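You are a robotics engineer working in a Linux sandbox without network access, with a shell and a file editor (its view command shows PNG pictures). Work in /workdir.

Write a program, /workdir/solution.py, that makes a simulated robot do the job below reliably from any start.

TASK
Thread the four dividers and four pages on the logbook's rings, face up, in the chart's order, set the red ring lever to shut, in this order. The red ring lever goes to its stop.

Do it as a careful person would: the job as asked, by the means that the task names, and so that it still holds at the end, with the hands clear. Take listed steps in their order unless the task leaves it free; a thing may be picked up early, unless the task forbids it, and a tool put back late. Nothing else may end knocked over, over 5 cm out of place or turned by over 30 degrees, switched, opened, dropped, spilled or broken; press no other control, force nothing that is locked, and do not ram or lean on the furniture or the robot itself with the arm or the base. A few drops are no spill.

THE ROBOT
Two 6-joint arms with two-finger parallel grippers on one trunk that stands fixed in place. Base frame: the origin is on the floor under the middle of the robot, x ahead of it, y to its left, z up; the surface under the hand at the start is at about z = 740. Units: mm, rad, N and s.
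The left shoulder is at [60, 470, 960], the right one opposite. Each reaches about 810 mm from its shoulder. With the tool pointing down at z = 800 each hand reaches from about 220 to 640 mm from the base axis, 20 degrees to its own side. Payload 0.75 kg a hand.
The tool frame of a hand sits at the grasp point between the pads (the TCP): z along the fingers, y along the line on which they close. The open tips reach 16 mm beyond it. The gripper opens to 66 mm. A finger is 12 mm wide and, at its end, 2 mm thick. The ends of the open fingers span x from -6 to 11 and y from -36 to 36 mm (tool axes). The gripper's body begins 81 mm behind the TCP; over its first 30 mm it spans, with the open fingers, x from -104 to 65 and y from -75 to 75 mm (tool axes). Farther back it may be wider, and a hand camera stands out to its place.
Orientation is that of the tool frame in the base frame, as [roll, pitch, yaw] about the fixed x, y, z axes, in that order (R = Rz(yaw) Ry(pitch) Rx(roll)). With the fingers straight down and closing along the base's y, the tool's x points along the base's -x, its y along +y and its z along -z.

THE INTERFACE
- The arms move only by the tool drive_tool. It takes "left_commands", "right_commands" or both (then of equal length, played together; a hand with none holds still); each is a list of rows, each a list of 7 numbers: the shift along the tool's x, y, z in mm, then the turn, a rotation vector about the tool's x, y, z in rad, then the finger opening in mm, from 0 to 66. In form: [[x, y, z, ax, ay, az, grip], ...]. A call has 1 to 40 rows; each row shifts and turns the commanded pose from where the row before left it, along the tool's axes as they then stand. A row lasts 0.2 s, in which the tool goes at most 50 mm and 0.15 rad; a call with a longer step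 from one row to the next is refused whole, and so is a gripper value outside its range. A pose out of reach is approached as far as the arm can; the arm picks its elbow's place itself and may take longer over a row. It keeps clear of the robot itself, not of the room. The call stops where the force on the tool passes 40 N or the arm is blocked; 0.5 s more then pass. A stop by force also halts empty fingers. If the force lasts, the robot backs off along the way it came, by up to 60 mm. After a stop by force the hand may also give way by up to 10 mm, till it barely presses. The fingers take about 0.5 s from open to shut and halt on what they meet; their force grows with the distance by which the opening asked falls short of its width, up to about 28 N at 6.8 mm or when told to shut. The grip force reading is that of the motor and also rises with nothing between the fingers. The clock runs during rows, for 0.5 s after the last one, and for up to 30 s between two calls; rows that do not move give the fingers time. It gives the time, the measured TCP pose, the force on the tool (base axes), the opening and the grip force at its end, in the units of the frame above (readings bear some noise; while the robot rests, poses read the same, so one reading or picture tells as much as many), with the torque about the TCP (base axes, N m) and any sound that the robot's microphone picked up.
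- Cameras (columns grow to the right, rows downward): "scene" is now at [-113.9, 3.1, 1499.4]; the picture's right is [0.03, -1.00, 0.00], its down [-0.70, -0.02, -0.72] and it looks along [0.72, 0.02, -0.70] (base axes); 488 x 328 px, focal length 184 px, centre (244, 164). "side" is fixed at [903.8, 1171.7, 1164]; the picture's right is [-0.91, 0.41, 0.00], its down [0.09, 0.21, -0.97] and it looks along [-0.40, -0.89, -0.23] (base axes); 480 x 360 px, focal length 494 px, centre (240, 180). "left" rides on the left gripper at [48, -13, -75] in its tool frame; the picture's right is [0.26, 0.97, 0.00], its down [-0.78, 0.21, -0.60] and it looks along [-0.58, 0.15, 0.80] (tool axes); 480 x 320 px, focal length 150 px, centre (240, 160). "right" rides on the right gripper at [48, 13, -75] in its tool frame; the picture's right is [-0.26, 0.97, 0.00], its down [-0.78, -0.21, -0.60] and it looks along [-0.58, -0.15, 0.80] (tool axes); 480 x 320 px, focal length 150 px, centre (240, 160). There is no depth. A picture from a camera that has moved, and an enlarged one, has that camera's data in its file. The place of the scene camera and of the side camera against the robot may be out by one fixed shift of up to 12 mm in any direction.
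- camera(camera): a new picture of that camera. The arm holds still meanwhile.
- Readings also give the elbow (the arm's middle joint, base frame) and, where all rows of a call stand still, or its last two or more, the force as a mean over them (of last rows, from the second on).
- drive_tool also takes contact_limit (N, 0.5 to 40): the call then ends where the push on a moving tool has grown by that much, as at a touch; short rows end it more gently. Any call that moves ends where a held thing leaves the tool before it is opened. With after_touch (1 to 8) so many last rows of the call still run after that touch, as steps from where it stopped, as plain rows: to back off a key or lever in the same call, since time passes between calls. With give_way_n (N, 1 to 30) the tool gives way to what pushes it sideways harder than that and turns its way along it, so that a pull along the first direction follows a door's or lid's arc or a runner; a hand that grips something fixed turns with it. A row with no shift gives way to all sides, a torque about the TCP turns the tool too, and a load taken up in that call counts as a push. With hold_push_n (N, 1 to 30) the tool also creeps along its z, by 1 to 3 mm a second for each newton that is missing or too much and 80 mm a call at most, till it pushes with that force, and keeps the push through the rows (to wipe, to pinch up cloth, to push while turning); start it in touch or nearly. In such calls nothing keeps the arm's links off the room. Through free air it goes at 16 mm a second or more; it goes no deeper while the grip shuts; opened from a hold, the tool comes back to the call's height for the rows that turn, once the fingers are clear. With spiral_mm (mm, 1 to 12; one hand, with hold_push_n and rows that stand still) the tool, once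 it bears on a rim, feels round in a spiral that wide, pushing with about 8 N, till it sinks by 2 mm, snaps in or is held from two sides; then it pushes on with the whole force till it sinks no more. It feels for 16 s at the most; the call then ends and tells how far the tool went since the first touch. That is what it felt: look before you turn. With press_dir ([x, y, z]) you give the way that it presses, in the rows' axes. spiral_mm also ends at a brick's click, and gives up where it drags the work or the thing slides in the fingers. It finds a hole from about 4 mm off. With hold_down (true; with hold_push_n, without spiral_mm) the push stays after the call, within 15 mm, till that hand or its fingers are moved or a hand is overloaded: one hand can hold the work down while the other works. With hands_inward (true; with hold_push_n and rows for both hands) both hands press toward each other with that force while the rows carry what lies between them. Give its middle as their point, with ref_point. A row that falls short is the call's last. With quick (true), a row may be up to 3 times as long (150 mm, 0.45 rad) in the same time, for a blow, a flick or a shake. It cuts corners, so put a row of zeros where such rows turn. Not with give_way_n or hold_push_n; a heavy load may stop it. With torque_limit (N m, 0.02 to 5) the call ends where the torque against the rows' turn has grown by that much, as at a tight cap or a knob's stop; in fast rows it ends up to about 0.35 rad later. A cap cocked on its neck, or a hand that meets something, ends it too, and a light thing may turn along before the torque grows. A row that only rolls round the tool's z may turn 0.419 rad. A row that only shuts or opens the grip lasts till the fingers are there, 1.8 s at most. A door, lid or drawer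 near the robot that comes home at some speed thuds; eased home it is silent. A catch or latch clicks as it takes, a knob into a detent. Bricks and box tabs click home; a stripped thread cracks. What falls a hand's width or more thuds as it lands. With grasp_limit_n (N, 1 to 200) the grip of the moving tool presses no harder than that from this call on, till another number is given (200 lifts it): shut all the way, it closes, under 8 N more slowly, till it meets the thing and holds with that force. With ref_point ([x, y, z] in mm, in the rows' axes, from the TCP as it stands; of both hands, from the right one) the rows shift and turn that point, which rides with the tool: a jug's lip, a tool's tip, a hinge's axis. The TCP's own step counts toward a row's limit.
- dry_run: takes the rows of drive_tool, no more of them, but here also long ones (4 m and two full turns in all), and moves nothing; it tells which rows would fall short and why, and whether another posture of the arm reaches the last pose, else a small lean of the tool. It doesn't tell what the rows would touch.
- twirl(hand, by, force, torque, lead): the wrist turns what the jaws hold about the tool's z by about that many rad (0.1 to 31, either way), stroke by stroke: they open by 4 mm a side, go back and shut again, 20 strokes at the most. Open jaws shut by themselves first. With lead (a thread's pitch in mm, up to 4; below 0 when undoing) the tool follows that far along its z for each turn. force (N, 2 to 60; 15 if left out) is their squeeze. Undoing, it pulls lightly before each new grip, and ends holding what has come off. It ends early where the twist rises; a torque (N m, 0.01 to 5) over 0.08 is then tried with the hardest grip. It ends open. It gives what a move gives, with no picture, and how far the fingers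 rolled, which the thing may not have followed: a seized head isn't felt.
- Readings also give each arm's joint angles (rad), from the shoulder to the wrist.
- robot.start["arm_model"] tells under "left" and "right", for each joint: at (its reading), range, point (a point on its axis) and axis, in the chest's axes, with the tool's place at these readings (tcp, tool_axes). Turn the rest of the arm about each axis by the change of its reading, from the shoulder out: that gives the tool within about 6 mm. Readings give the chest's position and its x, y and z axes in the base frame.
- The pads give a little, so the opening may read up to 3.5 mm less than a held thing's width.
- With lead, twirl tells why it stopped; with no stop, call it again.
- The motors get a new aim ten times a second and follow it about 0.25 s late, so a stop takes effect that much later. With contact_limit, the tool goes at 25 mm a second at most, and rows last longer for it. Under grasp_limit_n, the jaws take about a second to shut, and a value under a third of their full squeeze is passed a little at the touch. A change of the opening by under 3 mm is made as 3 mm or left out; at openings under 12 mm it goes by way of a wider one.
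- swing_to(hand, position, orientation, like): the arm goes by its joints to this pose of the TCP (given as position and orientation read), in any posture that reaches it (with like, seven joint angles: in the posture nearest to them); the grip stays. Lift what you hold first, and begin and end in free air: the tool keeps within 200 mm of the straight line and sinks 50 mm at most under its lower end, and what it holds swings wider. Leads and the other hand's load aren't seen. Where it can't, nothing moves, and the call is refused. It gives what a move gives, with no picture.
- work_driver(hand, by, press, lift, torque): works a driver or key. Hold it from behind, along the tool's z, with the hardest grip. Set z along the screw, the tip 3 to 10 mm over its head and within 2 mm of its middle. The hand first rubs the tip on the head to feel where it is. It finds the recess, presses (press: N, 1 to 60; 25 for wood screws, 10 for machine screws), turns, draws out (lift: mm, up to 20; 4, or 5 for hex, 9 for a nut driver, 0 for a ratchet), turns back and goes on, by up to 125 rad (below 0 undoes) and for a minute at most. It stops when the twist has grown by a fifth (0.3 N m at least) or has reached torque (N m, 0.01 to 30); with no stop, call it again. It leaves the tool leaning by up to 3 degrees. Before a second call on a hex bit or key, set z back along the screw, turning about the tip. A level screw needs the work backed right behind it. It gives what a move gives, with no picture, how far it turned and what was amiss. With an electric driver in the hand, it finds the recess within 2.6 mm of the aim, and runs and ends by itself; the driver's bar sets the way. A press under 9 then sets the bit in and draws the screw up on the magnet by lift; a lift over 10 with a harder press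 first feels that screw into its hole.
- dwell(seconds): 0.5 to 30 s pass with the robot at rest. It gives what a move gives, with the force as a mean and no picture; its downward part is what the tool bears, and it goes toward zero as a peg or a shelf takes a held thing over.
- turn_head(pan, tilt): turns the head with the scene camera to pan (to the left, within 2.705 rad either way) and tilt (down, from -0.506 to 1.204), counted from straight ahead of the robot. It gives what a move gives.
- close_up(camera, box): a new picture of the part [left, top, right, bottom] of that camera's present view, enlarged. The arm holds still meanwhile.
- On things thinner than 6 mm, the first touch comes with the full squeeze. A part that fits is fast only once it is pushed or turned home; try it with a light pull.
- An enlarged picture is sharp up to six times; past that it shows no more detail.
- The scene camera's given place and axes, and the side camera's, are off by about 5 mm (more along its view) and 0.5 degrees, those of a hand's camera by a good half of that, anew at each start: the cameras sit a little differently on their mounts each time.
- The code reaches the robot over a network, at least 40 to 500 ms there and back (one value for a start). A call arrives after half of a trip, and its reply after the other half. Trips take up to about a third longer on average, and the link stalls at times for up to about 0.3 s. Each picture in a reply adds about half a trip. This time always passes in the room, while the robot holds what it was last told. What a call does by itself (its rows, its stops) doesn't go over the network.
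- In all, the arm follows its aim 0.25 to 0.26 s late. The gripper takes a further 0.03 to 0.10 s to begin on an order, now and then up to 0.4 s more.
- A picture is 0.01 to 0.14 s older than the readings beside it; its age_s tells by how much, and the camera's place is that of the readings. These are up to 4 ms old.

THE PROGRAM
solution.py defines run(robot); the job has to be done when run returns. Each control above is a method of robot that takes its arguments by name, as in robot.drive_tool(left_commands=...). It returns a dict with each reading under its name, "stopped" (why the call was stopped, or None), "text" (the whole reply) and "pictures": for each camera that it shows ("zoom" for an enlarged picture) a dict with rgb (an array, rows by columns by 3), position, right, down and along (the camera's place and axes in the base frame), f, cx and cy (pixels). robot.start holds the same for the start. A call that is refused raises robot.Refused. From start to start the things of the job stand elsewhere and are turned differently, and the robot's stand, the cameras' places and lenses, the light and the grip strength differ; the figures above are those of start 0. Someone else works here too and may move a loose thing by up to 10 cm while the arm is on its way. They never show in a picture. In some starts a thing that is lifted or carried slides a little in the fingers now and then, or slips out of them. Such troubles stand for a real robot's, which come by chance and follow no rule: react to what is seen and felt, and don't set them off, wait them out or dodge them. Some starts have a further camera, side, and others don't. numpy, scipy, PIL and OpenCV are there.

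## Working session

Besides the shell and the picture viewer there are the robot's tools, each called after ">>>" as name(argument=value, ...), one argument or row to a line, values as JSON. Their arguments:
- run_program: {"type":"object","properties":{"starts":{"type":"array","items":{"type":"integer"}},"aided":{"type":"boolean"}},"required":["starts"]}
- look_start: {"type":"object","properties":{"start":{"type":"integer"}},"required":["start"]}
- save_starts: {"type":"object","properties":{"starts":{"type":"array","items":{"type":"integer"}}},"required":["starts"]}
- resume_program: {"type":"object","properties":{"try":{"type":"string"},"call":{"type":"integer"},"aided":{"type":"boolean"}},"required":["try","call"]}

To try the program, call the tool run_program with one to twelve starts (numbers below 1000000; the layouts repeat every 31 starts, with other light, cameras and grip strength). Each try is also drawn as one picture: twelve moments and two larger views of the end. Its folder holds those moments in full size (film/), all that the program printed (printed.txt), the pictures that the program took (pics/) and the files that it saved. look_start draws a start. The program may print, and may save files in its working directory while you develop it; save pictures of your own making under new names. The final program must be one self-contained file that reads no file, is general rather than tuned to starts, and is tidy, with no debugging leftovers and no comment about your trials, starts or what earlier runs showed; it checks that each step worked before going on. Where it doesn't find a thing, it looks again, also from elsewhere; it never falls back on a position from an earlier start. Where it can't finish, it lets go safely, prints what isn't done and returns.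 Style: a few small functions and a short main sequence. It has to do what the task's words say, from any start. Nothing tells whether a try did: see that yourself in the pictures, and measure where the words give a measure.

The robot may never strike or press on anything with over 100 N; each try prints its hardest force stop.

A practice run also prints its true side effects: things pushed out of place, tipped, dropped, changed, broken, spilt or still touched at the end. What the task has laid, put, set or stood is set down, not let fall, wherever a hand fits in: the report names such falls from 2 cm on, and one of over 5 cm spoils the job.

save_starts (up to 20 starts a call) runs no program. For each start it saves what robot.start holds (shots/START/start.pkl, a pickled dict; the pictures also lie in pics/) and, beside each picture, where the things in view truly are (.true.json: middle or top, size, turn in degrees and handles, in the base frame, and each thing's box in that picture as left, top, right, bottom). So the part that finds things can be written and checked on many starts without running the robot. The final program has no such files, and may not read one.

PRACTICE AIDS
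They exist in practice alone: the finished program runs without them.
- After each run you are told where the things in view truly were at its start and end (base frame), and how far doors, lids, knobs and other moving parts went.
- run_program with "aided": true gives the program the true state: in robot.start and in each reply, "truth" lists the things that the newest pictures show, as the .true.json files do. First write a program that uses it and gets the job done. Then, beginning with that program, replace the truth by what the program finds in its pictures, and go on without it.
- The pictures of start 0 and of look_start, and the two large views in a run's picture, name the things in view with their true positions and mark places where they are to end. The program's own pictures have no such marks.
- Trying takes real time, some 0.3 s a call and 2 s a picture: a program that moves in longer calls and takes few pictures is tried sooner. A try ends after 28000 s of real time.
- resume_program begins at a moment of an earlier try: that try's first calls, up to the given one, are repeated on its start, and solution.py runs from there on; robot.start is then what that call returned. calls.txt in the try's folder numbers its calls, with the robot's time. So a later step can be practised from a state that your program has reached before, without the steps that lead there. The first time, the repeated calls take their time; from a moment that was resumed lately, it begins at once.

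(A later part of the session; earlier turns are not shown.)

>>> run_program(
  starts=[731159,350418,777041,245496,551752,804191,856999,743774,953405,519454],
)

```text
start 731159: the program ran to its end; ended at 1008 s after 568 calls; force stops 0; side effects: none; picture: runs/048_start731159/film.png
truly, at the start (base frame, mm): blue divider middle [554.0, 281.0, 786.0], turned -97.0 degrees; shut down page middle [380.0, -254.0, 762.0], its own corners [[294.0, -204.0, 761.0], [294.0, -312.0, 762.0], [465.0, -312.0, 762.0], [465.0, -204.0, 762.0]], 100% lying open; green divider middle [542.0, -413.0, 786.0], turned -95.0 degrees; cameras page middle [380.0, 436.0, 762.0], its own corners [[295.0, 486.0, 761.0], [295.0, 378.0, 761.0], [466.0, 378.0, 762.0], [466.0, 486.0, 762.0]], 100% lying open; yellow divider middle [560.0, 462.0, 786.0], turned -91.0 degrees; batteries page middle [380.0, -388.0, 762.0], its own corners [[294.0, -338.0, 761.0], [294.0, -446.0, 761.0], [465.0, -446.0, 762.0], [465.0, -338.0, 762.0]], 100% lying open; red divider middle [568.0, -250.0, 786.0], turned -90.0 degrees; start up page middle [380.0, 302.0, 762.0], its own corners [[295.0, 352.0, 761.0], [295.0, 244.0, 761.0], [466.0, 244.0, 762.0], [466.0, 352.0, 762.0]], 100% lying open; logbook binder middle [450.0, -68.0, 756.0], turned -75.0 degrees; red ring lever middle [349.0, -28.0, 751.0], turned to 45.0 degrees (shut 0.0, open 45.0); logbook front cover middle [398.0, 131.0, 741.0], turned to -0.0 degrees (shut 90.0, open 0.0); logbook ring bow middle [430.0, 7.0, 774.0], turned to 45.0 degrees (shut 0.0, open 45.0); logbook spine middle [424.0, 32.0, 741.0], turned to -0.0 degrees (shut 90.0, open 0.0)
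truly, at the end (base frame, mm): blue divider middle [449.0, -79.0, 744.0], turned -76.0 degrees; shut down page middle [446.0, -76.0, 745.0], its own corners [[352.0, -46.0, 745.0], [375.0, -151.0, 745.0], [542.0, -115.0, 745.0], [519.0, -9.0, 745.0]], 100% lying open; green divider middle [449.0, -79.0, 746.0], turned -76.0 degrees; cameras page middle [446.0, -77.0, 747.0], its own corners [[351.0, -46.0, 747.0], [375.0, -152.0, 747.0], [542.0, -115.0, 747.0], [518.0, -9.0, 747.0]], 100% lying open; yellow divider middle [448.0, -78.0, 748.0], turned -76.0 degrees; batteries page middle [445.0, -77.0, 749.0], its own corners [[351.0, -48.0, 749.0], [375.0, -153.0, 749.0], [542.0, -114.0, 749.0], [517.0, -9.0, 749.0]], 100% lying open; red divider middle [447.0, -79.0, 750.0], turned -76.0 degrees; start up page middle [447.0, -75.0, 751.0], its own corners [[351.0, -49.0, 751.0], [379.0, -153.0, 750.0], [544.0, -108.0, 750.0], [516.0, -4.0, 751.0]], 100% lying open; logbook binder middle [446.0, -68.0, 756.0], turned -75.0 degrees; red ring lever middle [354.0, -26.0, 761.0], turned to -0.0 degrees (shut 0.0, open 45.0)
truly, parts that move: red ring lever turns from 0 (shut) to 45 (open) degrees: 45 at the start, -0 to 45 on the way, -0 at the end; logbook front cover turns from 90 (shut) to 0 (open) degrees: -0 at the start, -0 to -0 on the way, -0 at the end; logbook ring bow turns from 0 (shut) to 45 (open) degrees: 45 at the start, -0 to 45 on the way, -0 at the end; logbook spine turns from 90 (shut) to 0 (open) degrees: -0 at the start, -0.1 to 0.1 on the way, -0 at the end; hole punch lever turns from 0 (shut) to 16 (open) degrees: -0 at the start, -0 to -0 on the way, -0 at the end
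All eight sheets are on the rings, and the rings are shut.

start 350418: the program ran to its end; ended at 927 s after 578 calls; force stops 0; side effects: none; picture: runs/048_start350418/film.png
truly, at the start (base frame, mm): blue divider middle [549.0, 284.0, 786.0], turned -97.0 degrees; shut down page middle [380.0, -254.0, 762.0], its own corners [[295.0, -204.0, 761.0], [294.0, -312.0, 762.0], [465.0, -312.0, 762.0], [465.0, -204.0, 762.0]], 100% lying open; green divider middle [551.0, -417.0, 786.0], turned -97.0 degrees; cameras page middle [380.0, 436.0, 762.0], its own corners [[295.0, 486.0, 761.0], [295.0, 378.0, 761.0], [465.0, 378.0, 762.0], [465.0, 486.0, 762.0]], 100% lying open; yellow divider middle [550.0, 457.0, 786.0], turned -77.0 degrees; batteries page middle [380.0, -388.0, 762.0], its own corners [[295.0, -338.0, 761.0], [295.0, -446.0, 761.0], [465.0, -446.0, 762.0], [465.0, -338.0, 762.0]], 100% lying open; red divider middle [561.0, -248.0, 786.0], turned -86.0 degrees; start up page middle [380.0, 302.0, 762.0], its own corners [[295.0, 352.0, 761.0], [295.0, 244.0, 761.0], [465.0, 244.0, 762.0], [465.0, 352.0, 762.0]], 100% lying open; logbook binder middle [451.0, -72.0, 756.0], turned -85.0 degrees; red ring lever middle [359.0, -16.0, 751.0], turned to 45.0 degrees (shut 0.0, open 45.0); logbook ring bow middle [444.0, 4.0, 774.0], turned to 45.0 degrees (shut 0.0, open 45.0); logbook spine middle [442.0, 30.0, 741.0], turned to -0.0 degrees (shut 90.0, open 0.0); logbook front cover middle [433.0, 132.0, 741.0], turned to -0.0 degrees (shut 90.0, open 0.0)
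truly, at the end (base frame, mm): blue divider middle [451.0, -82.0, 744.0], turned -85.0 degrees; shut down page middle [448.0, -79.0, 745.0], its own corners [[359.0, -34.0, 745.0], [366.0, -142.0, 745.0], [537.0, -131.0, 745.0], [530.0, -23.0, 745.0]], 100% lying open; green divider middle [452.0, -83.0, 746.0], turned -84.0 degrees; cameras page middle [448.0, -79.0, 747.0], its own corners [[359.0, -34.0, 747.0], [366.0, -142.0, 747.0], [537.0, -132.0, 747.0], [530.0, -24.0, 747.0]], 100% lying open; yellow divider middle [449.0, -82.0, 748.0], turned -86.0 degrees; batteries page middle [447.0, -80.0, 749.0], its own corners [[358.0, -35.0, 749.0], [365.0, -142.0, 749.0], [536.0, -132.0, 749.0], [529.0, -24.0, 749.0]], 100% lying open; red divider middle [449.0, -84.0, 750.0], turned -85.0 degrees; start up page middle [448.0, -80.0, 751.0], its own corners [[359.0, -36.0, 751.0], [366.0, -143.0, 751.0], [537.0, -133.0, 750.0], [530.0, -25.0, 751.0]], 100% lying open; logbook binder middle [449.0, -71.0, 756.0], turned -85.0 degrees; red ring lever middle [365.0, -15.0, 761.0], turned to -0.0 degrees (shut 0.0, open 45.0)
truly, parts that move: red ring lever turns from 0 (shut) to 45 (open) degrees: 45 at the start, -0 to 45 on the way, -0 at the end; logbook ring bow turns from 0 (shut) to 45 (open) degrees: 45 at the start, -0 to 45 on the way, -0 at the end; logbook spine turns from 90 (shut) to 0 (open) degrees: -0 at the start, -0.8 to -0 on the way, -0 at the end; logbook front cover turns from 90 (shut) to 0 (open) degrees: -0 at the start, -0 to 0.6 on the way, -0 at the end; hole punch lever turns from 0 (shut) to 16 (open) degrees: -0 at the start, -0 to -0 on the way, -0 at the end
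All eight sheets are on the rings, and the rings are shut.

start 777041: the program ran to its end; ended at 1059 s after 603 calls; force stops 0; side effects: none; picture: runs/048_start777041/film.png
truly, at the start (base frame, mm): blue divider middle [554.0, 263.0, 786.0], turned -91.0 degrees; shut down page middle [380.0, -254.0, 762.0], its own corners [[294.0, -204.0, 761.0], [294.0, -312.0, 762.0], [465.0, -312.0, 762.0], [465.0, -204.0, 762.0]], 100% lying open; green divider middle [555.0, -408.0, 786.0], turned -85.0 degrees; cameras page middle [380.0, 436.0, 762.0], its own corners [[295.0, 486.0, 761.0], [295.0, 378.0, 761.0], [466.0, 378.0, 762.0], [466.0, 486.0, 762.0]], 100% lying open; yellow divider middle [541.0, 449.0, 786.0], turned -86.0 degrees; batteries page middle [380.0, -388.0, 762.0], its own corners [[294.0, -338.0, 761.0], [294.0, -446.0, 761.0], [465.0, -446.0, 762.0], [465.0, -338.0, 762.0]], 100% lying open; red divider middle [568.0, -250.0, 786.0], turned -90.0 degrees; start up page middle [380.0, 302.0, 762.0], its own corners [[295.0, 352.0, 761.0], [295.0, 244.0, 761.0], [466.0, 244.0, 762.0], [466.0, 352.0, 762.0]], 100% lying open; logbook binder middle [510.0, -69.0, 756.0], turned -107.0 degrees; red ring lever middle [445.0, 18.0, 751.0], turned to 45.0 degrees (shut 0.0, open 45.0); logbook ring bow middle [532.0, 5.0, 774.0], turned to 45.0 degrees (shut 0.0, open 45.0); logbook spine middle [540.0, 30.0, 741.0], turned to -0.0 degrees (shut 90.0, open 0.0); logbook front cover middle [570.0, 128.0, 741.0], turned to -0.0 degrees (shut 90.0, open 0.0); filing chart middle [786.0, 89.0, 873.0], turned -87.0 degrees
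truly, at the end (base frame, mm): blue divider middle [503.0, -79.0, 744.0], turned -108.0 degrees; shut down page middle [505.0, -74.0, 745.0], its own corners [[442.0, 2.0, 745.0], [405.0, -100.0, 745.0], [566.0, -158.0, 745.0], [603.0, -57.0, 745.0]], 100% lying open; green divider middle [507.0, -81.0, 746.0], turned -107.0 degrees; cameras page middle [505.0, -75.0, 747.0], its own corners [[441.0, 1.0, 747.0], [405.0, -101.0, 747.0], [567.0, -158.0, 747.0], [602.0, -56.0, 747.0]], 100% lying open; yellow divider middle [505.0, -79.0, 748.0], turned -107.0 degrees; batteries page middle [507.0, -74.0, 749.0], its own corners [[441.0, 0.0, 749.0], [408.0, -103.0, 749.0], [570.0, -156.0, 749.0], [604.0, -54.0, 749.0]], 100% lying open; red divider middle [505.0, -79.0, 750.0], turned -108.0 degrees; start up page middle [507.0, -75.0, 751.0], its own corners [[441.0, -1.0, 751.0], [408.0, -104.0, 750.0], [571.0, -156.0, 750.0], [604.0, -53.0, 751.0]], 100% lying open; logbook binder middle [509.0, -68.0, 756.0], turned -108.0 degrees; red ring lever middle [455.0, 17.0, 761.0], turned to -0.0 degrees (shut 0.0, open 45.0)
truly, parts that move: red ring lever turns from 0 (shut) to 45 (open) degrees: 45 at the start, 0 to 45 on the way, -0 at the end; logbook ring bow turns from 0 (shut) to 45 (open) degrees: 45 at the start, 0 to 45 on the way, -0 at the end; logbook spine turns from 90 (shut) to 0 (open) degrees: -0 at the start, -1.4 to -0 on the way, -0 at the end; logbook front cover turns from 90 (shut) to 0 (open) degrees: -0 at the start, -0.1 to 1 on the way, -0 at the end; hole punch lever turns from 0 (shut) to 16 (open) degrees: -0 at the start, -0 to -0 on the way, -0 at the end
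All eight sheets are on the rings, and the rings are shut.

start 245496: the program ran to its end; ended at 937 s after 591 calls; force stops 0; side effects: none; picture: runs/048_start245496/film.png
truly, at the start (base frame, mm): blue divider middle [546.0, 267.0, 786.0], turned -96.0 degrees; shut down page middle [380.0, -254.0, 762.0], its own corners [[294.0, -204.0, 761.0], [294.0, -312.0, 762.0], [465.0, -312.0, 762.0], [465.0, -204.0, 762.0]], 100% lying open; green divider middle [537.0, -426.0, 786.0], turned -90.0 degrees; cameras page middle [380.0, 436.0, 762.0], its own corners [[295.0, 486.0, 761.0], [295.0, 378.0, 761.0], [466.0, 378.0, 762.0], [466.0, 486.0, 762.0]], 100% lying open; yellow divider middle [554.0, 450.0, 786.0], turned -89.0 degrees; batteries page middle [380.0, -388.0, 762.0], its own corners [[294.0, -338.0, 761.0], [294.0, -446.0, 761.0], [465.0, -446.0, 762.0], [465.0, -338.0, 762.0]], 100% lying open; red divider middle [568.0, -250.0, 786.0], turned -90.0 degrees; start up page middle [380.0, 302.0, 762.0], its own corners [[295.0, 352.0, 761.0], [295.0, 244.0, 761.0], [466.0, 244.0, 762.0], [466.0, 352.0, 762.0]], 100% lying open; logbook binder middle [473.0, -83.0, 756.0], turned -95.0 degrees; red ring lever middle [392.0, -12.0, 751.0], turned to 45.0 degrees (shut 0.0, open 45.0); logbook front cover middle [491.0, 121.0, 741.0], turned to -0.0 degrees (shut 90.0, open 0.0); logbook ring bow middle [480.0, -6.0, 774.0], turned to 45.0 degrees (shut 0.0, open 45.0); logbook spine middle [482.0, 19.0, 741.0], turned to -0.0 degrees (shut 90.0, open 0.0)
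truly, at the end (base frame, mm): blue divider middle [472.0, -93.0, 744.0], turned -96.0 degrees; shut down page middle [470.0, -89.0, 745.0], its own corners [[391.0, -28.0, 745.0], [377.0, -135.0, 745.0], [547.0, -157.0, 745.0], [561.0, -50.0, 745.0]], 100% lying open; green divider middle [473.0, -93.0, 746.0], turned -95.0 degrees; cameras page middle [470.0, -89.0, 747.0], its own corners [[391.0, -28.0, 747.0], [378.0, -135.0, 747.0], [547.0, -157.0, 747.0], [561.0, -50.0, 747.0]], 100% lying open; yellow divider middle [472.0, -92.0, 748.0], turned -96.0 degrees; batteries page middle [470.0, -89.0, 749.0], its own corners [[391.0, -29.0, 749.0], [378.0, -136.0, 749.0], [548.0, -157.0, 749.0], [561.0, -49.0, 749.0]], 100% lying open; red divider middle [472.0, -94.0, 750.0], turned -96.0 degrees; start up page middle [471.0, -90.0, 751.0], its own corners [[391.0, -31.0, 751.0], [380.0, -139.0, 750.0], [550.0, -156.0, 750.0], [561.0, -48.0, 751.0]], 100% lying open; logbook binder middle [473.0, -81.0, 756.0], turned -95.0 degrees; red ring lever middle [400.0, -10.0, 761.0], turned to -0.0 degrees (shut 0.0, open 45.0)
truly, parts that move: red ring lever turns from 0 (shut) to 45 (open) degrees: 45 at the start, -0 to 45 on the way, -0 at the end; logbook front cover turns from 90 (shut) to 0 (open) degrees: -0 at the start, -0 to 2.2 on the way, -0 at the end; logbook ring bow turns from 0 (shut) to 45 (open) degrees: 45 at the start, -0 to 45 on the way, -0 at the end; logbook spine turns from 90 (shut) to 0 (open) degrees: -0 at the start, -3 to -0 on the way, -0 at the end; hole punch lever turns from 0 (shut) to 16 (open) degrees: -0 at the start, -0 to -0 on the way, -0 at the end
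All eight sheets are on the rings, and the rings are shut.

start 551752: the program ran to its end; ended at 229 s after 180 calls; force stops 0; side effects: none; picture: runs/048_start551752/film.png
truly, at the start (base frame, mm): blue divider middle [558.0, 288.0, 786.0], turned -91.0 degrees; shut down page middle [380.0, -254.0, 762.0], its own corners [[294.0, -204.0, 761.0], [294.0, -312.0, 762.0], [465.0, -312.0, 762.0], [465.0, -204.0, 762.0]], 100% lying open; green divider middle [562.0, -423.0, 786.0], turned -86.0 degrees; cameras page middle [380.0, 436.0, 762.0], its own corners [[295.0, 486.0, 761.0], [295.0, 378.0, 761.0], [466.0, 378.0, 762.0], [466.0, 486.0, 762.0]], 100% lying open; yellow divider middle [558.0, 444.0, 786.0], turned -88.0 degrees; batteries page middle [380.0, -388.0, 762.0], its own corners [[294.0, -338.0, 761.0], [294.0, -446.0, 761.0], [465.0, -446.0, 762.0], [465.0, -338.0, 762.0]], 100% lying open; red divider middle [540.0, -250.0, 786.0], turned -90.0 degrees; start up page middle [380.0, 302.0, 762.0], its own corners [[295.0, 352.0, 761.0], [295.0, 244.0, 761.0], [466.0, 244.0, 762.0], [466.0, 352.0, 762.0]], 100% lying open; logbook binder middle [458.0, -71.0, 756.0], turned -100.0 degrees; red ring lever middle [383.0, 7.0, 751.0], turned to 45.0 degrees (shut 0.0, open 45.0); logbook ring bow middle [471.0, 5.0, 774.0], turned to 45.0 degrees (shut 0.0, open 45.0); logbook front cover middle [493.0, 132.0, 741.0], turned to -0.0 degrees (shut 90.0, open 0.0); logbook spine middle [476.0, 31.0, 741.0], turned to -0.0 degrees (shut 90.0, open 0.0)
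truly, at the end (base frame, mm): blue divider middle [558.0, 288.0, 786.0], turned -91.0 degrees; shut down page middle [380.0, -254.0, 762.0], its own corners [[294.0, -204.0, 761.0], [294.0, -312.0, 762.0], [465.0, -312.0, 762.0], [465.0, -204.0, 762.0]], 100% lying open; green divider middle [562.0, -423.0, 786.0], turned -86.0 degrees; cameras page middle [380.0, 436.0, 762.0], its own corners [[295.0, 486.0, 761.0], [295.0, 378.0, 761.0], [466.0, 378.0, 762.0], [466.0, 486.0, 762.0]], 100% lying open; yellow divider middle [558.0, 444.0, 786.0], turned -88.0 degrees; batteries page middle [380.0, -388.0, 762.0], its own corners [[294.0, -338.0, 761.0], [294.0, -446.0, 761.0], [465.0, -446.0, 762.0], [465.0, -338.0, 762.0]], 100% lying open; red divider middle [540.0, -250.0, 786.0], turned -90.0 degrees; start up page middle [380.0, 302.0, 762.0], its own corners [[295.0, 352.0, 761.0], [295.0, 244.0, 761.0], [466.0, 244.0, 762.0], [466.0, 352.0, 762.0]], 100% lying open; logbook binder middle [458.0, -71.0, 756.0], turned -100.0 degrees; red ring lever middle [383.0, 7.0, 751.0], turned to 45.0 degrees (shut 0.0, open 45.0)
truly, parts that move: red ring lever turns from 0 (shut) to 45 (open) degrees: 45 at the start, 45 to 45 on the way, 45 at the end; logbook ring bow turns from 0 (shut) to 45 (open) degrees: 45 at the start, 45 to 45 on the way, 45 at the end; logbook front cover turns from 90 (shut) to 0 (open) degrees: -0 at the start, -0 to -0 on the way, -0 at the end; logbook spine turns from 90 (shut) to 0 (open) degrees: -0 at the start, -0 to -0 on the way, -0 at the end
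A step was broken off, because the yellow page is not to be seen
A step was broken off, because the yellow page is not to be seen
A step was broken off, because the yellow page is not to be seen
A step was broken off, because the yellow page is not to be seen
A step was broken off, because the yellow page is not to be seen
Stopped, because a step failed again and again. Not done: the red divider, the yellow divider, the green divider, the blue divider, the red page, the yellow page, the green page, the blue page, the ring lever.

start 804191: the program ran to its end; ended at 968 s after 609 calls; force stops 0; side effects: none; picture: runs/048_start804191/film.png
truly, at the start (base frame, mm): blue divider middle [572.0, 173.0, 786.0], turned -90.0 degrees; shut down page middle [380.0, -354.0, 762.0], its own corners [[294.0, -304.0, 761.0], [294.0, -412.0, 762.0], [465.0, -412.0, 762.0], [465.0, -304.0, 762.0]], 100% lying open; green divider middle [546.0, -517.0, 786.0], turned -97.0 degrees; cameras page middle [380.0, 336.0, 762.0], its own corners [[295.0, 386.0, 761.0], [295.0, 278.0, 761.0], [466.0, 278.0, 762.0], [466.0, 386.0, 762.0]], 100% lying open; yellow divider middle [549.0, 345.0, 786.0], turned -96.0 degrees; batteries page middle [380.0, -488.0, 762.0], its own corners [[294.0, -438.0, 761.0], [294.0, -546.0, 761.0], [465.0, -546.0, 762.0], [465.0, -438.0, 762.0]], 100% lying open; red divider middle [568.0, -350.0, 786.0], turned -90.0 degrees; start up page middle [380.0, 202.0, 762.0], its own corners [[295.0, 252.0, 761.0], [295.0, 144.0, 761.0], [466.0, 144.0, 762.0], [466.0, 252.0, 762.0]], 100% lying open; logbook binder middle [439.0, -184.0, 756.0], turned -94.0 degrees; red ring lever middle [357.0, -114.0, 751.0], turned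 to 45.0 degrees (shut 0.0, open 45.0); logbook front cover middle [455.0, 20.0, 741.0], turned to -0.0 degrees (shut 90.0, open 0.0); logbook ring bow middle [445.0, -108.0, 774.0], turned to 45.0 degrees (shut 0.0, open 45.0); logbook spine middle [447.0, -82.0, 741.0], turned to -0.0 degrees (shut 90.0, open 0.0)
truly, at the end (base frame, mm): blue divider middle [439.0, -195.0, 744.0], turned -95.0 degrees; shut down page middle [440.0, -190.0, 745.0], its own corners [[357.0, -136.0, 745.0], [351.0, -243.0, 745.0], [522.0, -253.0, 745.0], [528.0, -145.0, 745.0]], 100% lying open; green divider middle [439.0, -196.0, 746.0], turned -94.0 degrees; cameras page middle [438.0, -189.0, 747.0], its own corners [[356.0, -134.0, 747.0], [349.0, -242.0, 747.0], [520.0, -252.0, 747.0], [526.0, -145.0, 747.0]], 100% lying open; yellow divider middle [435.0, -195.0, 748.0], turned -96.0 degrees; batteries page middle [439.0, -190.0, 749.0], its own corners [[356.0, -135.0, 749.0], [350.0, -243.0, 749.0], [521.0, -253.0, 749.0], [527.0, -145.0, 749.0]], 100% lying open; red divider middle [435.0, -195.0, 750.0], turned -96.0 degrees; start up page middle [439.0, -190.0, 751.0], its own corners [[357.0, -134.0, 751.0], [350.0, -242.0, 750.0], [521.0, -254.0, 750.0], [528.0, -146.0, 751.0]], 100% lying open; logbook binder middle [439.0, -182.0, 756.0], turned -94.0 degrees; red ring lever middle [366.0, -113.0, 761.0], turned to -0.0 degrees (shut 0.0, open 45.0); logbook ring bow middle [443.0, -129.0, 775.0], turned to -0.0 degrees (shut 0.0, open 45.0)
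truly, parts that move: red ring lever turns from 0 (shut) to 45 (open) degrees: 45 at the start, -0 to 45 on the way, -0 at the end; logbook front cover turns from 90 (shut) to 0 (open) degrees: -0 at the start, -0 to 0.5 on the way, -0 at the end; logbook ring bow turns from 0 (shut) to 45 (open) degrees: 45 at the start, -0 to 45 on the way, -0 at the end; logbook spine turns from 90 (shut) to 0 (open) degrees: -0 at the start, -0.7 to -0 on the way, -0 at the end; hole punch lever turns from 0 (shut) to 16 (open) degrees: -0 at the start, -0 to -0 on the way, -0 at the end
All eight sheets are on the rings, and the rings are shut.

start 856999: the program ran to its end; ended at 1201 s after 640 calls; force stops 0; side effects: none; picture: runs/048_start856999/film.png
truly, at the start (base frame, mm): blue divider middle [566.0, 292.0, 786.0], turned -91.0 degrees; shut down page middle [380.0, -254.0, 762.0], its own corners [[294.0, -204.0, 761.0], [294.0, -312.0, 762.0], [465.0, -312.0, 762.0], [465.0, -204.0, 762.0]], 100% lying open; green divider middle [566.0, -406.0, 786.0], turned -83.0 degrees; cameras page middle [380.0, 436.0, 762.0], its own corners [[295.0, 486.0, 761.0], [295.0, 378.0, 761.0], [466.0, 378.0, 762.0], [466.0, 486.0, 762.0]], 100% lying open; yellow divider middle [565.0, 443.0, 786.0], turned -89.0 degrees; batteries page middle [380.0, -388.0, 762.0], its own corners [[294.0, -338.0, 761.0], [294.0, -446.0, 761.0], [465.0, -446.0, 762.0], [465.0, -338.0, 762.0]], 100% lying open; red divider middle [568.0, -250.0, 786.0], turned -90.0 degrees; start up page middle [380.0, 302.0, 762.0], its own corners [[295.0, 352.0, 761.0], [295.0, 244.0, 761.0], [466.0, 244.0, 762.0], [466.0, 352.0, 762.0]], 100% lying open; logbook binder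 middle [439.0, -72.0, 756.0], turned -100.0 degrees; red ring lever middle [365.0, 6.0, 751.0], turned to 45.0 degrees (shut 0.0, open 45.0); logbook ring bow middle [453.0, 3.0, 774.0], turned to 45.0 degrees (shut 0.0, open 45.0); logbook front cover middle [475.0, 130.0, 741.0], turned to -0.0 degrees (shut 90.0, open 0.0); logbook spine middle [457.0, 29.0, 741.0], turned to -0.0 degrees (shut 90.0, open 0.0)
truly, at the end (base frame, mm): blue divider middle [437.0, -80.0, 744.0], turned -100.0 degrees; shut down page middle [438.0, -77.0, 745.0], its own corners [[362.0, -15.0, 745.0], [345.0, -121.0, 745.0], [514.0, -148.0, 745.0], [531.0, -41.0, 745.0]], 100% lying open; green divider middle [435.0, -83.0, 746.0], turned -100.0 degrees; cameras page middle [438.0, -78.0, 747.0], its own corners [[362.0, -15.0, 747.0], [345.0, -122.0, 747.0], [513.0, -149.0, 747.0], [531.0, -42.0, 747.0]], 100% lying open; yellow divider middle [438.0, -82.0, 748.0], turned -99.0 degrees; batteries page middle [438.0, -78.0, 749.0], its own corners [[361.0, -16.0, 749.0], [345.0, -123.0, 749.0], [514.0, -148.0, 749.0], [530.0, -42.0, 749.0]], 100% lying open; red divider middle [437.0, -82.0, 750.0], turned -100.0 degrees; start up page middle [435.0, -78.0, 751.0], its own corners [[360.0, -14.0, 751.0], [340.0, -120.0, 750.0], [508.0, -151.0, 750.0], [528.0, -45.0, 751.0]], 100% lying open; logbook binder middle [438.0, -70.0, 756.0], turned -100.0 degrees; red ring lever middle [372.0, 7.0, 761.0], turned to -0.0 degrees (shut 0.0, open 45.0)
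truly, parts that move: red ring lever turns from 0 (shut) to 45 (open) degrees: 45 at the start, -0 to 45 on the way, -0 at the end; logbook ring bow turns from 0 (shut) to 45 (open) degrees: 45 at the start, -0 to 45 on the way, -0 at the end; logbook front cover turns from 90 (shut) to 0 (open) degrees: -0 at the start, -0 to 2.1 on the way, -0 at the end; logbook spine turns from 90 (shut) to 0 (open) degrees: -0 at the start, -2.8 to -0 on the way, -0 at the end; hole punch lever turns from 0 (shut) to 16 (open) degrees: -0 at the start, -0 to -0 on the way, -0 at the end
All eight sheets are on the rings, and the rings are shut.

start 743774: the program ran to its end; ended at 1035 s after 617 calls; force stops 0; side effects: none; picture: runs/048_start743774/film.png
truly, at the start (base frame, mm): blue divider middle [565.0, 267.0, 786.0], turned -92.0 degrees; shut down page middle [380.0, -254.0, 762.0], its own corners [[294.0, -204.0, 761.0], [294.0, -312.0, 762.0], [465.0, -312.0, 762.0], [465.0, -204.0, 762.0]], 100% lying open; green divider middle [548.0, -413.0, 786.0], turned -88.0 degrees; cameras page middle [380.0, 436.0, 762.0], its own corners [[295.0, 486.0, 761.0], [295.0, 378.0, 761.0], [466.0, 378.0, 762.0], [466.0, 486.0, 762.0]], 100% lying open; yellow divider middle [549.0, 445.0, 786.0], turned -98.0 degrees; batteries page middle [380.0, -388.0, 762.0], its own corners [[294.0, -338.0, 761.0], [294.0, -446.0, 761.0], [465.0, -446.0, 762.0], [465.0, -338.0, 762.0]], 100% lying open; red divider middle [545.0, -245.0, 786.0], turned -92.0 degrees; start up page middle [380.0, 302.0, 762.0], its own corners [[295.0, 352.0, 761.0], [295.0, 244.0, 761.0], [466.0, 244.0, 762.0], [466.0, 352.0, 762.0]], 100% lying open; logbook binder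 middle [509.0, -64.0, 756.0], turned -85.0 degrees; red ring lever middle [418.0, -7.0, 751.0], turned to 45.0 degrees (shut 0.0, open 45.0); logbook ring bow middle [503.0, 13.0, 774.0], turned to 45.0 degrees (shut 0.0, open 45.0); logbook spine middle [501.0, 39.0, 741.0], turned to -0.0 degrees (shut 90.0, open 0.0); logbook front cover middle [493.0, 141.0, 741.0], turned to -0.0 degrees (shut 90.0, open 0.0)
truly, at the end (base frame, mm): blue divider middle [505.0, -73.0, 744.0], turned -88.0 degrees; shut down page middle [506.0, -67.0, 745.0], its own corners [[418.0, -22.0, 745.0], [424.0, -130.0, 745.0], [595.0, -119.0, 745.0], [589.0, -12.0, 745.0]], 100% lying open; green divider middle [507.0, -73.0, 746.0], turned -88.0 degrees; cameras page middle [506.0, -67.0, 747.0], its own corners [[417.0, -23.0, 747.0], [424.0, -130.0, 747.0], [595.0, -119.0, 747.0], [588.0, -11.0, 747.0]], 100% lying open; yellow divider middle [507.0, -73.0, 748.0], turned -88.0 degrees; batteries page middle [507.0, -67.0, 749.0], its own corners [[418.0, -23.0, 749.0], [426.0, -131.0, 749.0], [597.0, -119.0, 749.0], [589.0, -11.0, 749.0]], 100% lying open; red divider middle [506.0, -73.0, 750.0], turned -88.0 degrees; start up page middle [507.0, -67.0, 751.0], its own corners [[419.0, -23.0, 751.0], [426.0, -131.0, 750.0], [597.0, -119.0, 750.0], [589.0, -11.0, 751.0]], 100% lying open; logbook binder middle [506.0, -60.0, 756.0], turned -87.0 degrees; red ring lever middle [424.0, -1.0, 761.0], turned to -0.0 degrees (shut 0.0, open 45.0)
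truly, parts that move: red ring lever turns from 0 (shut) to 45 (open) degrees: 45 at the start, -0 to 45 on the way, -0 at the end; logbook ring bow turns from 0 (shut) to 45 (open) degrees: 45 at the start, -0 to 45 on the way, -0 at the end; logbook spine turns from 90 (shut) to 0 (open) degrees: -0 at the start, -2.6 to -0 on the way, -0 at the end; logbook front cover turns from 90 (shut) to 0 (open) degrees: -0 at the start, -0 to 1.9 on the way, -0 at the end; hole punch lever turns from 0 (shut) to 16 (open) degrees: -0 at the start, -0 to -0 on the way, -0 at the end
All eight sheets are on the rings, and the rings are shut.

start 953405: the program ran to its end; ended at 962 s after 581 calls; force stops 0; side effects: none; picture: runs/048_start953405/film.png
truly, at the start (base frame, mm): blue divider middle [500.0, 218.0, 786.0], turned -88.0 degrees; shut down page middle [330.0, -304.0, 762.0], its own corners [[244.0, -254.0, 761.0], [244.0, -362.0, 762.0], [415.0, -362.0, 762.0], [415.0, -254.0, 762.0]], 100% lying open; green divider middle [505.0, -462.0, 786.0], turned -82.0 degrees; cameras page middle [330.0, 386.0, 762.0], its own corners [[245.0, 436.0, 761.0], [245.0, 328.0, 761.0], [416.0, 328.0, 762.0], [416.0, 436.0, 762.0]], 100% lying open; yellow divider middle [518.0, 390.0, 786.0], turned -90.0 degrees; batteries page middle [330.0, -438.0, 762.0], its own corners [[244.0, -388.0, 761.0], [244.0, -496.0, 761.0], [415.0, -496.0, 762.0], [415.0, -388.0, 762.0]], 100% lying open; red divider middle [506.0, -278.0, 786.0], turned -83.0 degrees; start up page middle [330.0, 252.0, 762.0], its own corners [[245.0, 302.0, 761.0], [245.0, 194.0, 761.0], [416.0, 194.0, 762.0], [416.0, 302.0, 762.0]], 100% lying open; logbook binder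 middle [457.0, -108.0, 756.0], turned -90.0 degrees; red ring lever middle [371.0, -43.0, 751.0], turned to 45.0 degrees (shut 0.0, open 45.0); logbook front cover middle [458.0, 98.0, 741.0], turned to -0.0 degrees (shut 90.0, open 0.0); logbook ring bow middle [457.0, -31.0, 774.0], turned to 45.0 degrees (shut 0.0, open 45.0); logbook spine middle [458.0, -5.0, 741.0], turned to -0.0 degrees (shut 90.0, open 0.0)
truly, at the end (base frame, mm): blue divider middle [453.0, -118.0, 744.0], turned -93.0 degrees; shut down page middle [457.0, -116.0, 745.0], its own corners [[372.0, -64.0, 745.0], [370.0, -172.0, 745.0], [541.0, -175.0, 745.0], [543.0, -67.0, 745.0]], 100% lying open; green divider middle [457.0, -117.0, 746.0], turned -91.0 degrees; cameras page middle [457.0, -113.0, 747.0], its own corners [[372.0, -63.0, 747.0], [372.0, -171.0, 747.0], [543.0, -171.0, 747.0], [543.0, -63.0, 747.0]], 100% lying open; yellow divider middle [456.0, -117.0, 748.0], turned -91.0 degrees; batteries page middle [456.0, -113.0, 749.0], its own corners [[371.0, -63.0, 749.0], [370.0, -171.0, 749.0], [541.0, -171.0, 749.0], [542.0, -63.0, 749.0]], 100% lying open; red divider middle [457.0, -119.0, 750.0], turned -90.0 degrees; start up page middle [457.0, -113.0, 751.0], its own corners [[372.0, -62.0, 751.0], [371.0, -170.0, 750.0], [542.0, -171.0, 751.0], [543.0, -63.0, 751.0]], 100% lying open; logbook binder middle [457.0, -107.0, 756.0], turned -90.0 degrees; red ring lever middle [379.0, -42.0, 761.0], turned to -0.0 degrees (shut 0.0, open 45.0); box file middle [755.0, -550.0, 920.0], turned -90.0 degrees
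truly, parts that move: red ring lever turns from 0 (shut) to 45 (open) degrees: 45 at the start, -0 to 45 on the way, -0 at the end; logbook front cover turns from 90 (shut) to 0 (open) degrees: -0 at the start, -0 to 0.8 on the way, -0 at the end; logbook ring bow turns from 0 (shut) to 45 (open) degrees: 45 at the start, -0 to 45 on the way, -0 at the end; logbook spine turns from 90 (shut) to 0 (open) degrees: -0 at the start, -1.1 to -0 on the way, -0 at the end; hole punch lever turns from 0 (shut) to 16 (open) degrees: -0 at the start, -0 to -0 on the way, -0 at the end
All eight sheets are on the rings, and the rings are shut.

start 519454: the program ran to its end; ended at 1078 s after 576 calls; force stops 0; side effects: none; picture: runs/048_start519454/film.png
truly, at the start (base frame, mm): blue divider middle [562.0, 288.0, 786.0], turned -90.0 degrees; shut down page middle [380.0, -254.0, 762.0], its own corners [[294.0, -204.0, 761.0], [294.0, -312.0, 762.0], [465.0, -312.0, 762.0], [465.0, -204.0, 762.0]], 100% lying open; green divider middle [561.0, -400.0, 786.0], turned -91.0 degrees; cameras page middle [380.0, 436.0, 762.0], its own corners [[295.0, 486.0, 761.0], [295.0, 378.0, 761.0], [466.0, 378.0, 762.0], [466.0, 486.0, 762.0]], 100% lying open; yellow divider middle [553.0, 440.0, 786.0], turned -89.0 degrees; batteries page middle [380.0, -388.0, 762.0], its own corners [[294.0, -338.0, 761.0], [294.0, -446.0, 761.0], [465.0, -446.0, 762.0], [465.0, -338.0, 762.0]], 100% lying open; red divider middle [568.0, -250.0, 786.0], turned -90.0 degrees; start up page middle [380.0, 302.0, 762.0], its own corners [[295.0, 352.0, 761.0], [295.0, 244.0, 761.0], [466.0, 244.0, 762.0], [466.0, 352.0, 762.0]], 100% lying open; logbook binder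 middle [503.0, -70.0, 756.0], turned -79.0 degrees; red ring lever middle [406.0, -24.0, 751.0], turned to 45.0 degrees (shut 0.0, open 45.0); logbook ring bow middle [488.0, 6.0, 774.0], turned to 45.0 degrees (shut 0.0, open 45.0); logbook spine middle [484.0, 31.0, 741.0], turned to -0.0 degrees (shut 90.0, open 0.0); logbook front cover middle [464.0, 132.0, 741.0], turned to -0.0 degrees (shut 90.0, open 0.0)
truly, at the end (base frame, mm): blue divider middle [500.0, -77.0, 744.0], turned -83.0 degrees; shut down page middle [501.0, -75.0, 745.0], its own corners [[409.0, -39.0, 745.0], [427.0, -146.0, 745.0], [595.0, -117.0, 745.0], [577.0, -11.0, 745.0]], 100% lying open; green divider middle [503.0, -75.0, 746.0], turned -80.0 degrees; cameras page middle [500.0, -72.0, 747.0], its own corners [[408.0, -36.0, 747.0], [425.0, -143.0, 747.0], [594.0, -116.0, 747.0], [577.0, -9.0, 747.0]], 100% lying open; yellow divider middle [500.0, -76.0, 748.0], turned -81.0 degrees; batteries page middle [500.0, -72.0, 749.0], its own corners [[408.0, -36.0, 749.0], [424.0, -143.0, 749.0], [593.0, -117.0, 749.0], [577.0, -10.0, 749.0]], 100% lying open; red divider middle [501.0, -77.0, 750.0], turned -82.0 degrees; start up page middle [501.0, -71.0, 751.0], its own corners [[408.0, -37.0, 751.0], [427.0, -143.0, 750.0], [595.0, -113.0, 750.0], [577.0, -7.0, 751.0]], 100% lying open; logbook binder middle [500.0, -65.0, 756.0], turned -81.0 degrees; red ring lever middle [412.0, -15.0, 761.0], turned to -0.0 degrees (shut 0.0, open 45.0)
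truly, parts that move: red ring lever turns from 0 (shut) to 45 (open) degrees: 45 at the start, -0 to 45 on the way, -0 at the end; logbook ring bow turns from 0 (shut) to 45 (open) degrees: 45 at the start, -0 to 45 on the way, -0 at the end; logbook spine turns from 90 (shut) to 0 (open) degrees: -0 at the start, -1.1 to -0 on the way, -0 at the end; logbook front cover turns from 90 (shut) to 0 (open) degrees: -0 at the start, -0 to 0.8 on the way, -0 at the end; hole punch lever turns from 0 (shut) to 16 (open) degrees: -0 at the start, -0 to -0 on the way, -0 at the end
All eight sheets are on the rings, and the rings are shut.
```

```bash
cd /workdir; ls runs | tail -15; cat runs/048_start551752/printed.txt; cat runs/048_start551752/dbg.txt | head -60; ls runs/048_start551752 runs/048_start551752/pics; wc -l src/*
```

```text
047_start587269
047_start613582
047_start701590
047_start731159
047_start777041
048_start245496
048_start350418
048_start519454
048_start551752
048_start731159
048_start743774
048_start777041
048_start804191
048_start856999
048_start953405
A step was broken off, because the yellow page is not to be seen
A step was broken off, because the yellow page is not to be seen
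A step was broken off, because the yellow page is not to be seen
A step was broken off, because the yellow page is not to be seen
A step was broken off, because the yellow page is not to be seen
Stopped, because a step failed again and again. Not done: the red divider, the yellow divider, the green divider, the blue divider, the red page, the yellow page, the green page, the blue page, the ring lever.
3 empty 0.0
5 empty 0.0
10 check ('divider', 'red') 0.88 [-0.4 -0.3  0.1]
11 check ('divider', 'yellow') 0.88 [0.2 0.3 0.3]
12 check ('divider', 'green') 0.88 [0.  0.1 0.2]
13 check ('divider', 'blue') 0.88 [ 0.3 -0.2 -0. ]
14 check ('page', 'red') 0.58 [ 0.5  0.  -0. ]
15 check ('page', 'yellow') 0.0 [-17.5  -6.7  -9.4]
16 check ('page', 'yellow') 0.0 [-18.2  -6.8  -9. ]
20 check ('page', 'yellow') 0.0 [-17.5  -6.7  -9.4]
21 check ('page', 'yellow') 0.03 [-1.1 -2.   3.9]
25 check ('page', 'yellow') 0.0 [-15.4  -6.9  -8.8]
26 check ('page', 'yellow') 0.0 [-15.   -6.9  -8.8]
30 check ('page', 'yellow') 0.0 [-14.4   1.5   8. ]
31 check ('page', 'yellow') 0.11 [-8.7 -2.3  3.8]
31 TROUBLE the yellow page is not to be seen
38 empty 0.0
40 empty 0.0
45 check ('divider', 'red') 0.88 [-0.3 -0.3  0.1]
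46 check ('divider', 'yellow') 0.2 [-8.8 14.3 11. ]
47 check ('divider', 'yellow') 0.21 [-4.6 15.  13.8]
51 check ('divider', 'yellow') 0.88 [0.  0.3 0.2]
52 check ('divider', 'green') 0.88 [0.  0.1 0.1]
53 check ('divider', 'blue') 0.88 [ 0.2 -0.2  0. ]
54 check ('page', 'red') 0.44 [0.4 0.  0. ]
55 check ('page', 'yellow') 0.0 [-16.8  -6.7  -9.4]
56 check ('page', 'yellow') 0.0 [-17.2  -6.7  -9.1]
60 check ('page', 'yellow') 0.0 [-17.2  -6.6  -9.3]
61 check ('page', 'yellow') 0.0 [-18.5  -6.5  -9. ]
65 check ('page', 'yellow') 0.0 [-18.9  -7.4  -8.3]
66 check ('page', 'yellow') 0.0 [-16.5  -7.1  -8.9]
70 check ('page', 'yellow') 0.16 [-6.2  0.9  1.4]
71 check ('page', 'yellow') 0.0 [ -6.1  -6.1 -14.4]
71 TROUBLE the yellow page is not to be seen
78 empty 0.0
80 empty 0.0
85 check ('divider', 'red') 0.88 [ 0.1 -0.4  0. ]
86 check ('divider', 'yellow') 0.88 [-0.4  0.2  0.2]
87 check ('divider', 'green') 0.88 [0.1 0.1 0.1]
88 check ('divider', 'blue') 0.88 [ 0.1 -0.2  0.2]
89 check ('page', 'red') 0.36 [ 0.1 -0.  -0. ]
90 check ('page', 'yellow') 0.03 [-1.9 -1.1  2.2]
91 check ('page', 'yellow') 0.0 [-20.7  -6.7  -8.9]
95 check ('page', 'yellow') 0.0 [-22.   -6.4  -9. ]
96 check ('page', 'yellow') 0.0 [-17.8  -6.8  -9.6]
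100 check ('page', 'yellow') 0.0 [-13.1  -7.2  -8.9]
101 check ('page', 'yellow') 0.0 [-15.   -7.3  -8.9]
104 TROUBLE the yellow page is not to be seen
111 empty 0.0
113 empty 0.0
118 check ('divider', 'red') 0.88 [-0.3 -0.3  0.1]
119 check ('divider', 'yellow') 0.88 [0.2 0.2 0.1]
120 check ('divider', 'green') 0.88 [-0.   0.1  0.1]
121 check ('divider', 'blue') 0.88 [ 0.1 -0.2  0.1]
122 check ('page', 'red') 0.44 [0.4 0.  0. ]
123 check ('page', 'yellow') 0.0 [-17.   -6.8  -9.4]
124 check ('page', 'yellow') 0.0 [-18.3  -6.6  -8.8]
128 check ('page', 'yellow') 0.0 [-15.4  -6.7  -9.6]
129 check ('page', 'yellow') 0.03 [-1.8 -0.8  2.6]
133 check ('page', 'yellow') 0.0 [-15.2  -7.1  -8.8]
runs/048_start551752:
calls.txt
dbg.txt
film
film.png
fit010_check_0.jpg
fit011_check_0.jpg
fit012_check_0.jpg
fit013_check_0.jpg
fit014_check_0.jpg
fit015_check_0.jpg
fit016_check_0.jpg
fit020_check_0.jpg
fit021_check_0.jpg
fit025_check_0.jpg
fit026_check_0.jpg
fit030_check_0.jpg
fit031_check_0.jpg
fit045_check_0.jpg
fit046_check_0.jpg
fit047_check_0.jpg
fit051_check_0.jpg
fit052_check_0.jpg
fit053_check_0.jpg
fit054_check_0.jpg
fit055_check_0.jpg
fit056_check_0.jpg
fit060_check_0.jpg
fit061_check_0.jpg
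fit065_check_0.jpg
fit066_check_0.jpg
fit070_check_0.jpg
fit071_check_0.jpg
fit085_check_0.jpg
fit086_check_0.jpg
fit087_check_0.jpg
fit088_check_0.jpg
fit089_check_0.jpg
fit090_check_0.jpg
fit091_check_0.jpg
fit095_check_0.jpg
fit096_check_0.jpg
fit100_check_0.jpg
fit101_check_0.jpg
fit118_check_0.jpg
fit119_check_0.jpg
fit120_check_0.jpg
fit121_check_0.jpg
fit122_check_0.jpg
fit123_check_0.jpg
fit124_check_0.jpg
fit128_check_0.jpg
fit129_check_0.jpg
fit133_check_0.jpg
fit134_check_0.jpg
fit138_check_0.jpg
fit139_check_0.jpg
fit153_check_0.jpg
fit154_check_0.jpg
fit155_check_0.jpg
fit156_check_0.jpg
fit157_check_0.jpg
fit158_check_0.jpg
fit159_check_0.jpg
fit163_check_0.jpg
fit164_check_0.jpg
fit168_check_0.jpg
fit169_check_0.jpg
fit173_check_0.jpg
fit174_check_0.jpg
log.pkl
pics
printed.txt
solution.py
track.pkl

runs/048_start551752/pics:
000_left.json
000_left.png
000_right.json
000_right.png
000_scene.json
000_scene.png
000_side.json
000_side.png
002_scene.json
002_scene.png
009_zoom.json
009_zoom.png
012_zoom.json
012_zoom.png
013_zoom.json
013_zoom.png
014_zoom.json
014_zoom.png
015_zoom.json
015_zoom.png
017_zoom.json
017_zoom.png
018_zoom.json
018_zoom.png
019_zoom.json
019_zoom.png
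022_zoom.json
022_zoom.png
024_zoom.json
024_zoom.png
025_zoom.json
025_zoom.png
028_zoom.json
028_zoom.png
030_zoom.json
030_zoom.png
031_zoom.json
031_zoom.png
034_zoom.json
034_zoom.png
036_zoom.json
036_zoom.png
037_zoom.json
037_zoom.png
052_zoom.json
052_zoom.png
054_zoom.json
054_zoom.png
055_zoom.json
055_zoom.png
057_zoom.json
057_zoom.png
059_zoom.json
059_zoom.png
061_zoom.json
061_zoom.png
063_zoom.json
063_zoom.png
064_zoom.json
064_zoom.png
065_zoom.json
065_zoom.png
066_zoom.json
066_zoom.png
068_zoom.json
068_zoom.png
070_zoom.json
070_zoom.png
072_zoom.json
072_zoom.png
074_zoom.json
074_zoom.png
076_zoom.json
076_zoom.png
078_zoom.json
078_zoom.png
080_zoom.json
080_zoom.png
082_zoom.json
082_zoom.png
084_zoom.json
084_zoom.png
086_zoom.json
086_zoom.png
100_zoom.json
100_zoom.png
103_zoom.json
103_zoom.png
104_zoom.json
104_zoom.png
105_zoom.json
105_zoom.png
106_zoom.json
106_zoom.png
107_zoom.json
107_zoom.png
109_zoom.json
109_zoom.png
110_zoom.json
110_zoom.png
112_zoom.json
112_zoom.png
114_zoom.json
114_zoom.png
116_zoom.json
116_zoom.png
118_zoom.json
118_zoom.png
120_zoom.json
120_zoom.png
121_zoom.json
121_zoom.png
124_zoom.json
124_zoom.png
139_zoom.json
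139_zoom.png
141_zoom.json
141_zoom.png
142_zoom.json
142_zoom.png
144_zoom.json
144_zoom.png
145_zoom.json
145_zoom.png
146_zoom.json
146_zoom.png
147_zoom.json
147_zoom.png
148_zoom.json
148_zoom.png
151_zoom.json
151_zoom.png
153_zoom.json
153_zoom.png
154_zoom.json
154_zoom.png
156_zoom.json
156_zoom.png
158_zoom.json
158_zoom.png
160_zoom.json
160_zoom.png
162_zoom.json
162_zoom.png
164_zoom.json
164_zoom.png
165_zoom.json
165_zoom.png
179_zoom.json
179_zoom.png
181_zoom.json
181_zoom.png
182_zoom.json
182_zoom.png
183_zoom.json
183_zoom.png
184_zoom.json
184_zoom.png
186_zoom.json
186_zoom.png
187_zoom.json
187_zoom.png
188_zoom.json
188_zoom.png
190_zoom.json
190_zoom.png
192_zoom.json
192_zoom.png
193_zoom.json
193_zoom.png
196_zoom.json
196_zoom.png
198_zoom.json
198_zoom.png
199_zoom.json
199_zoom.png
201_zoom.json
201_zoom.png
203_zoom.json
203_zoom.png
204_zoom.json
204_zoom.png
  238 src/a_base.py
  191 src/b_arm.py
  300 src/c_see.py
   42 src/d_room.py
  395 src/e_job.py
 1166 total
```

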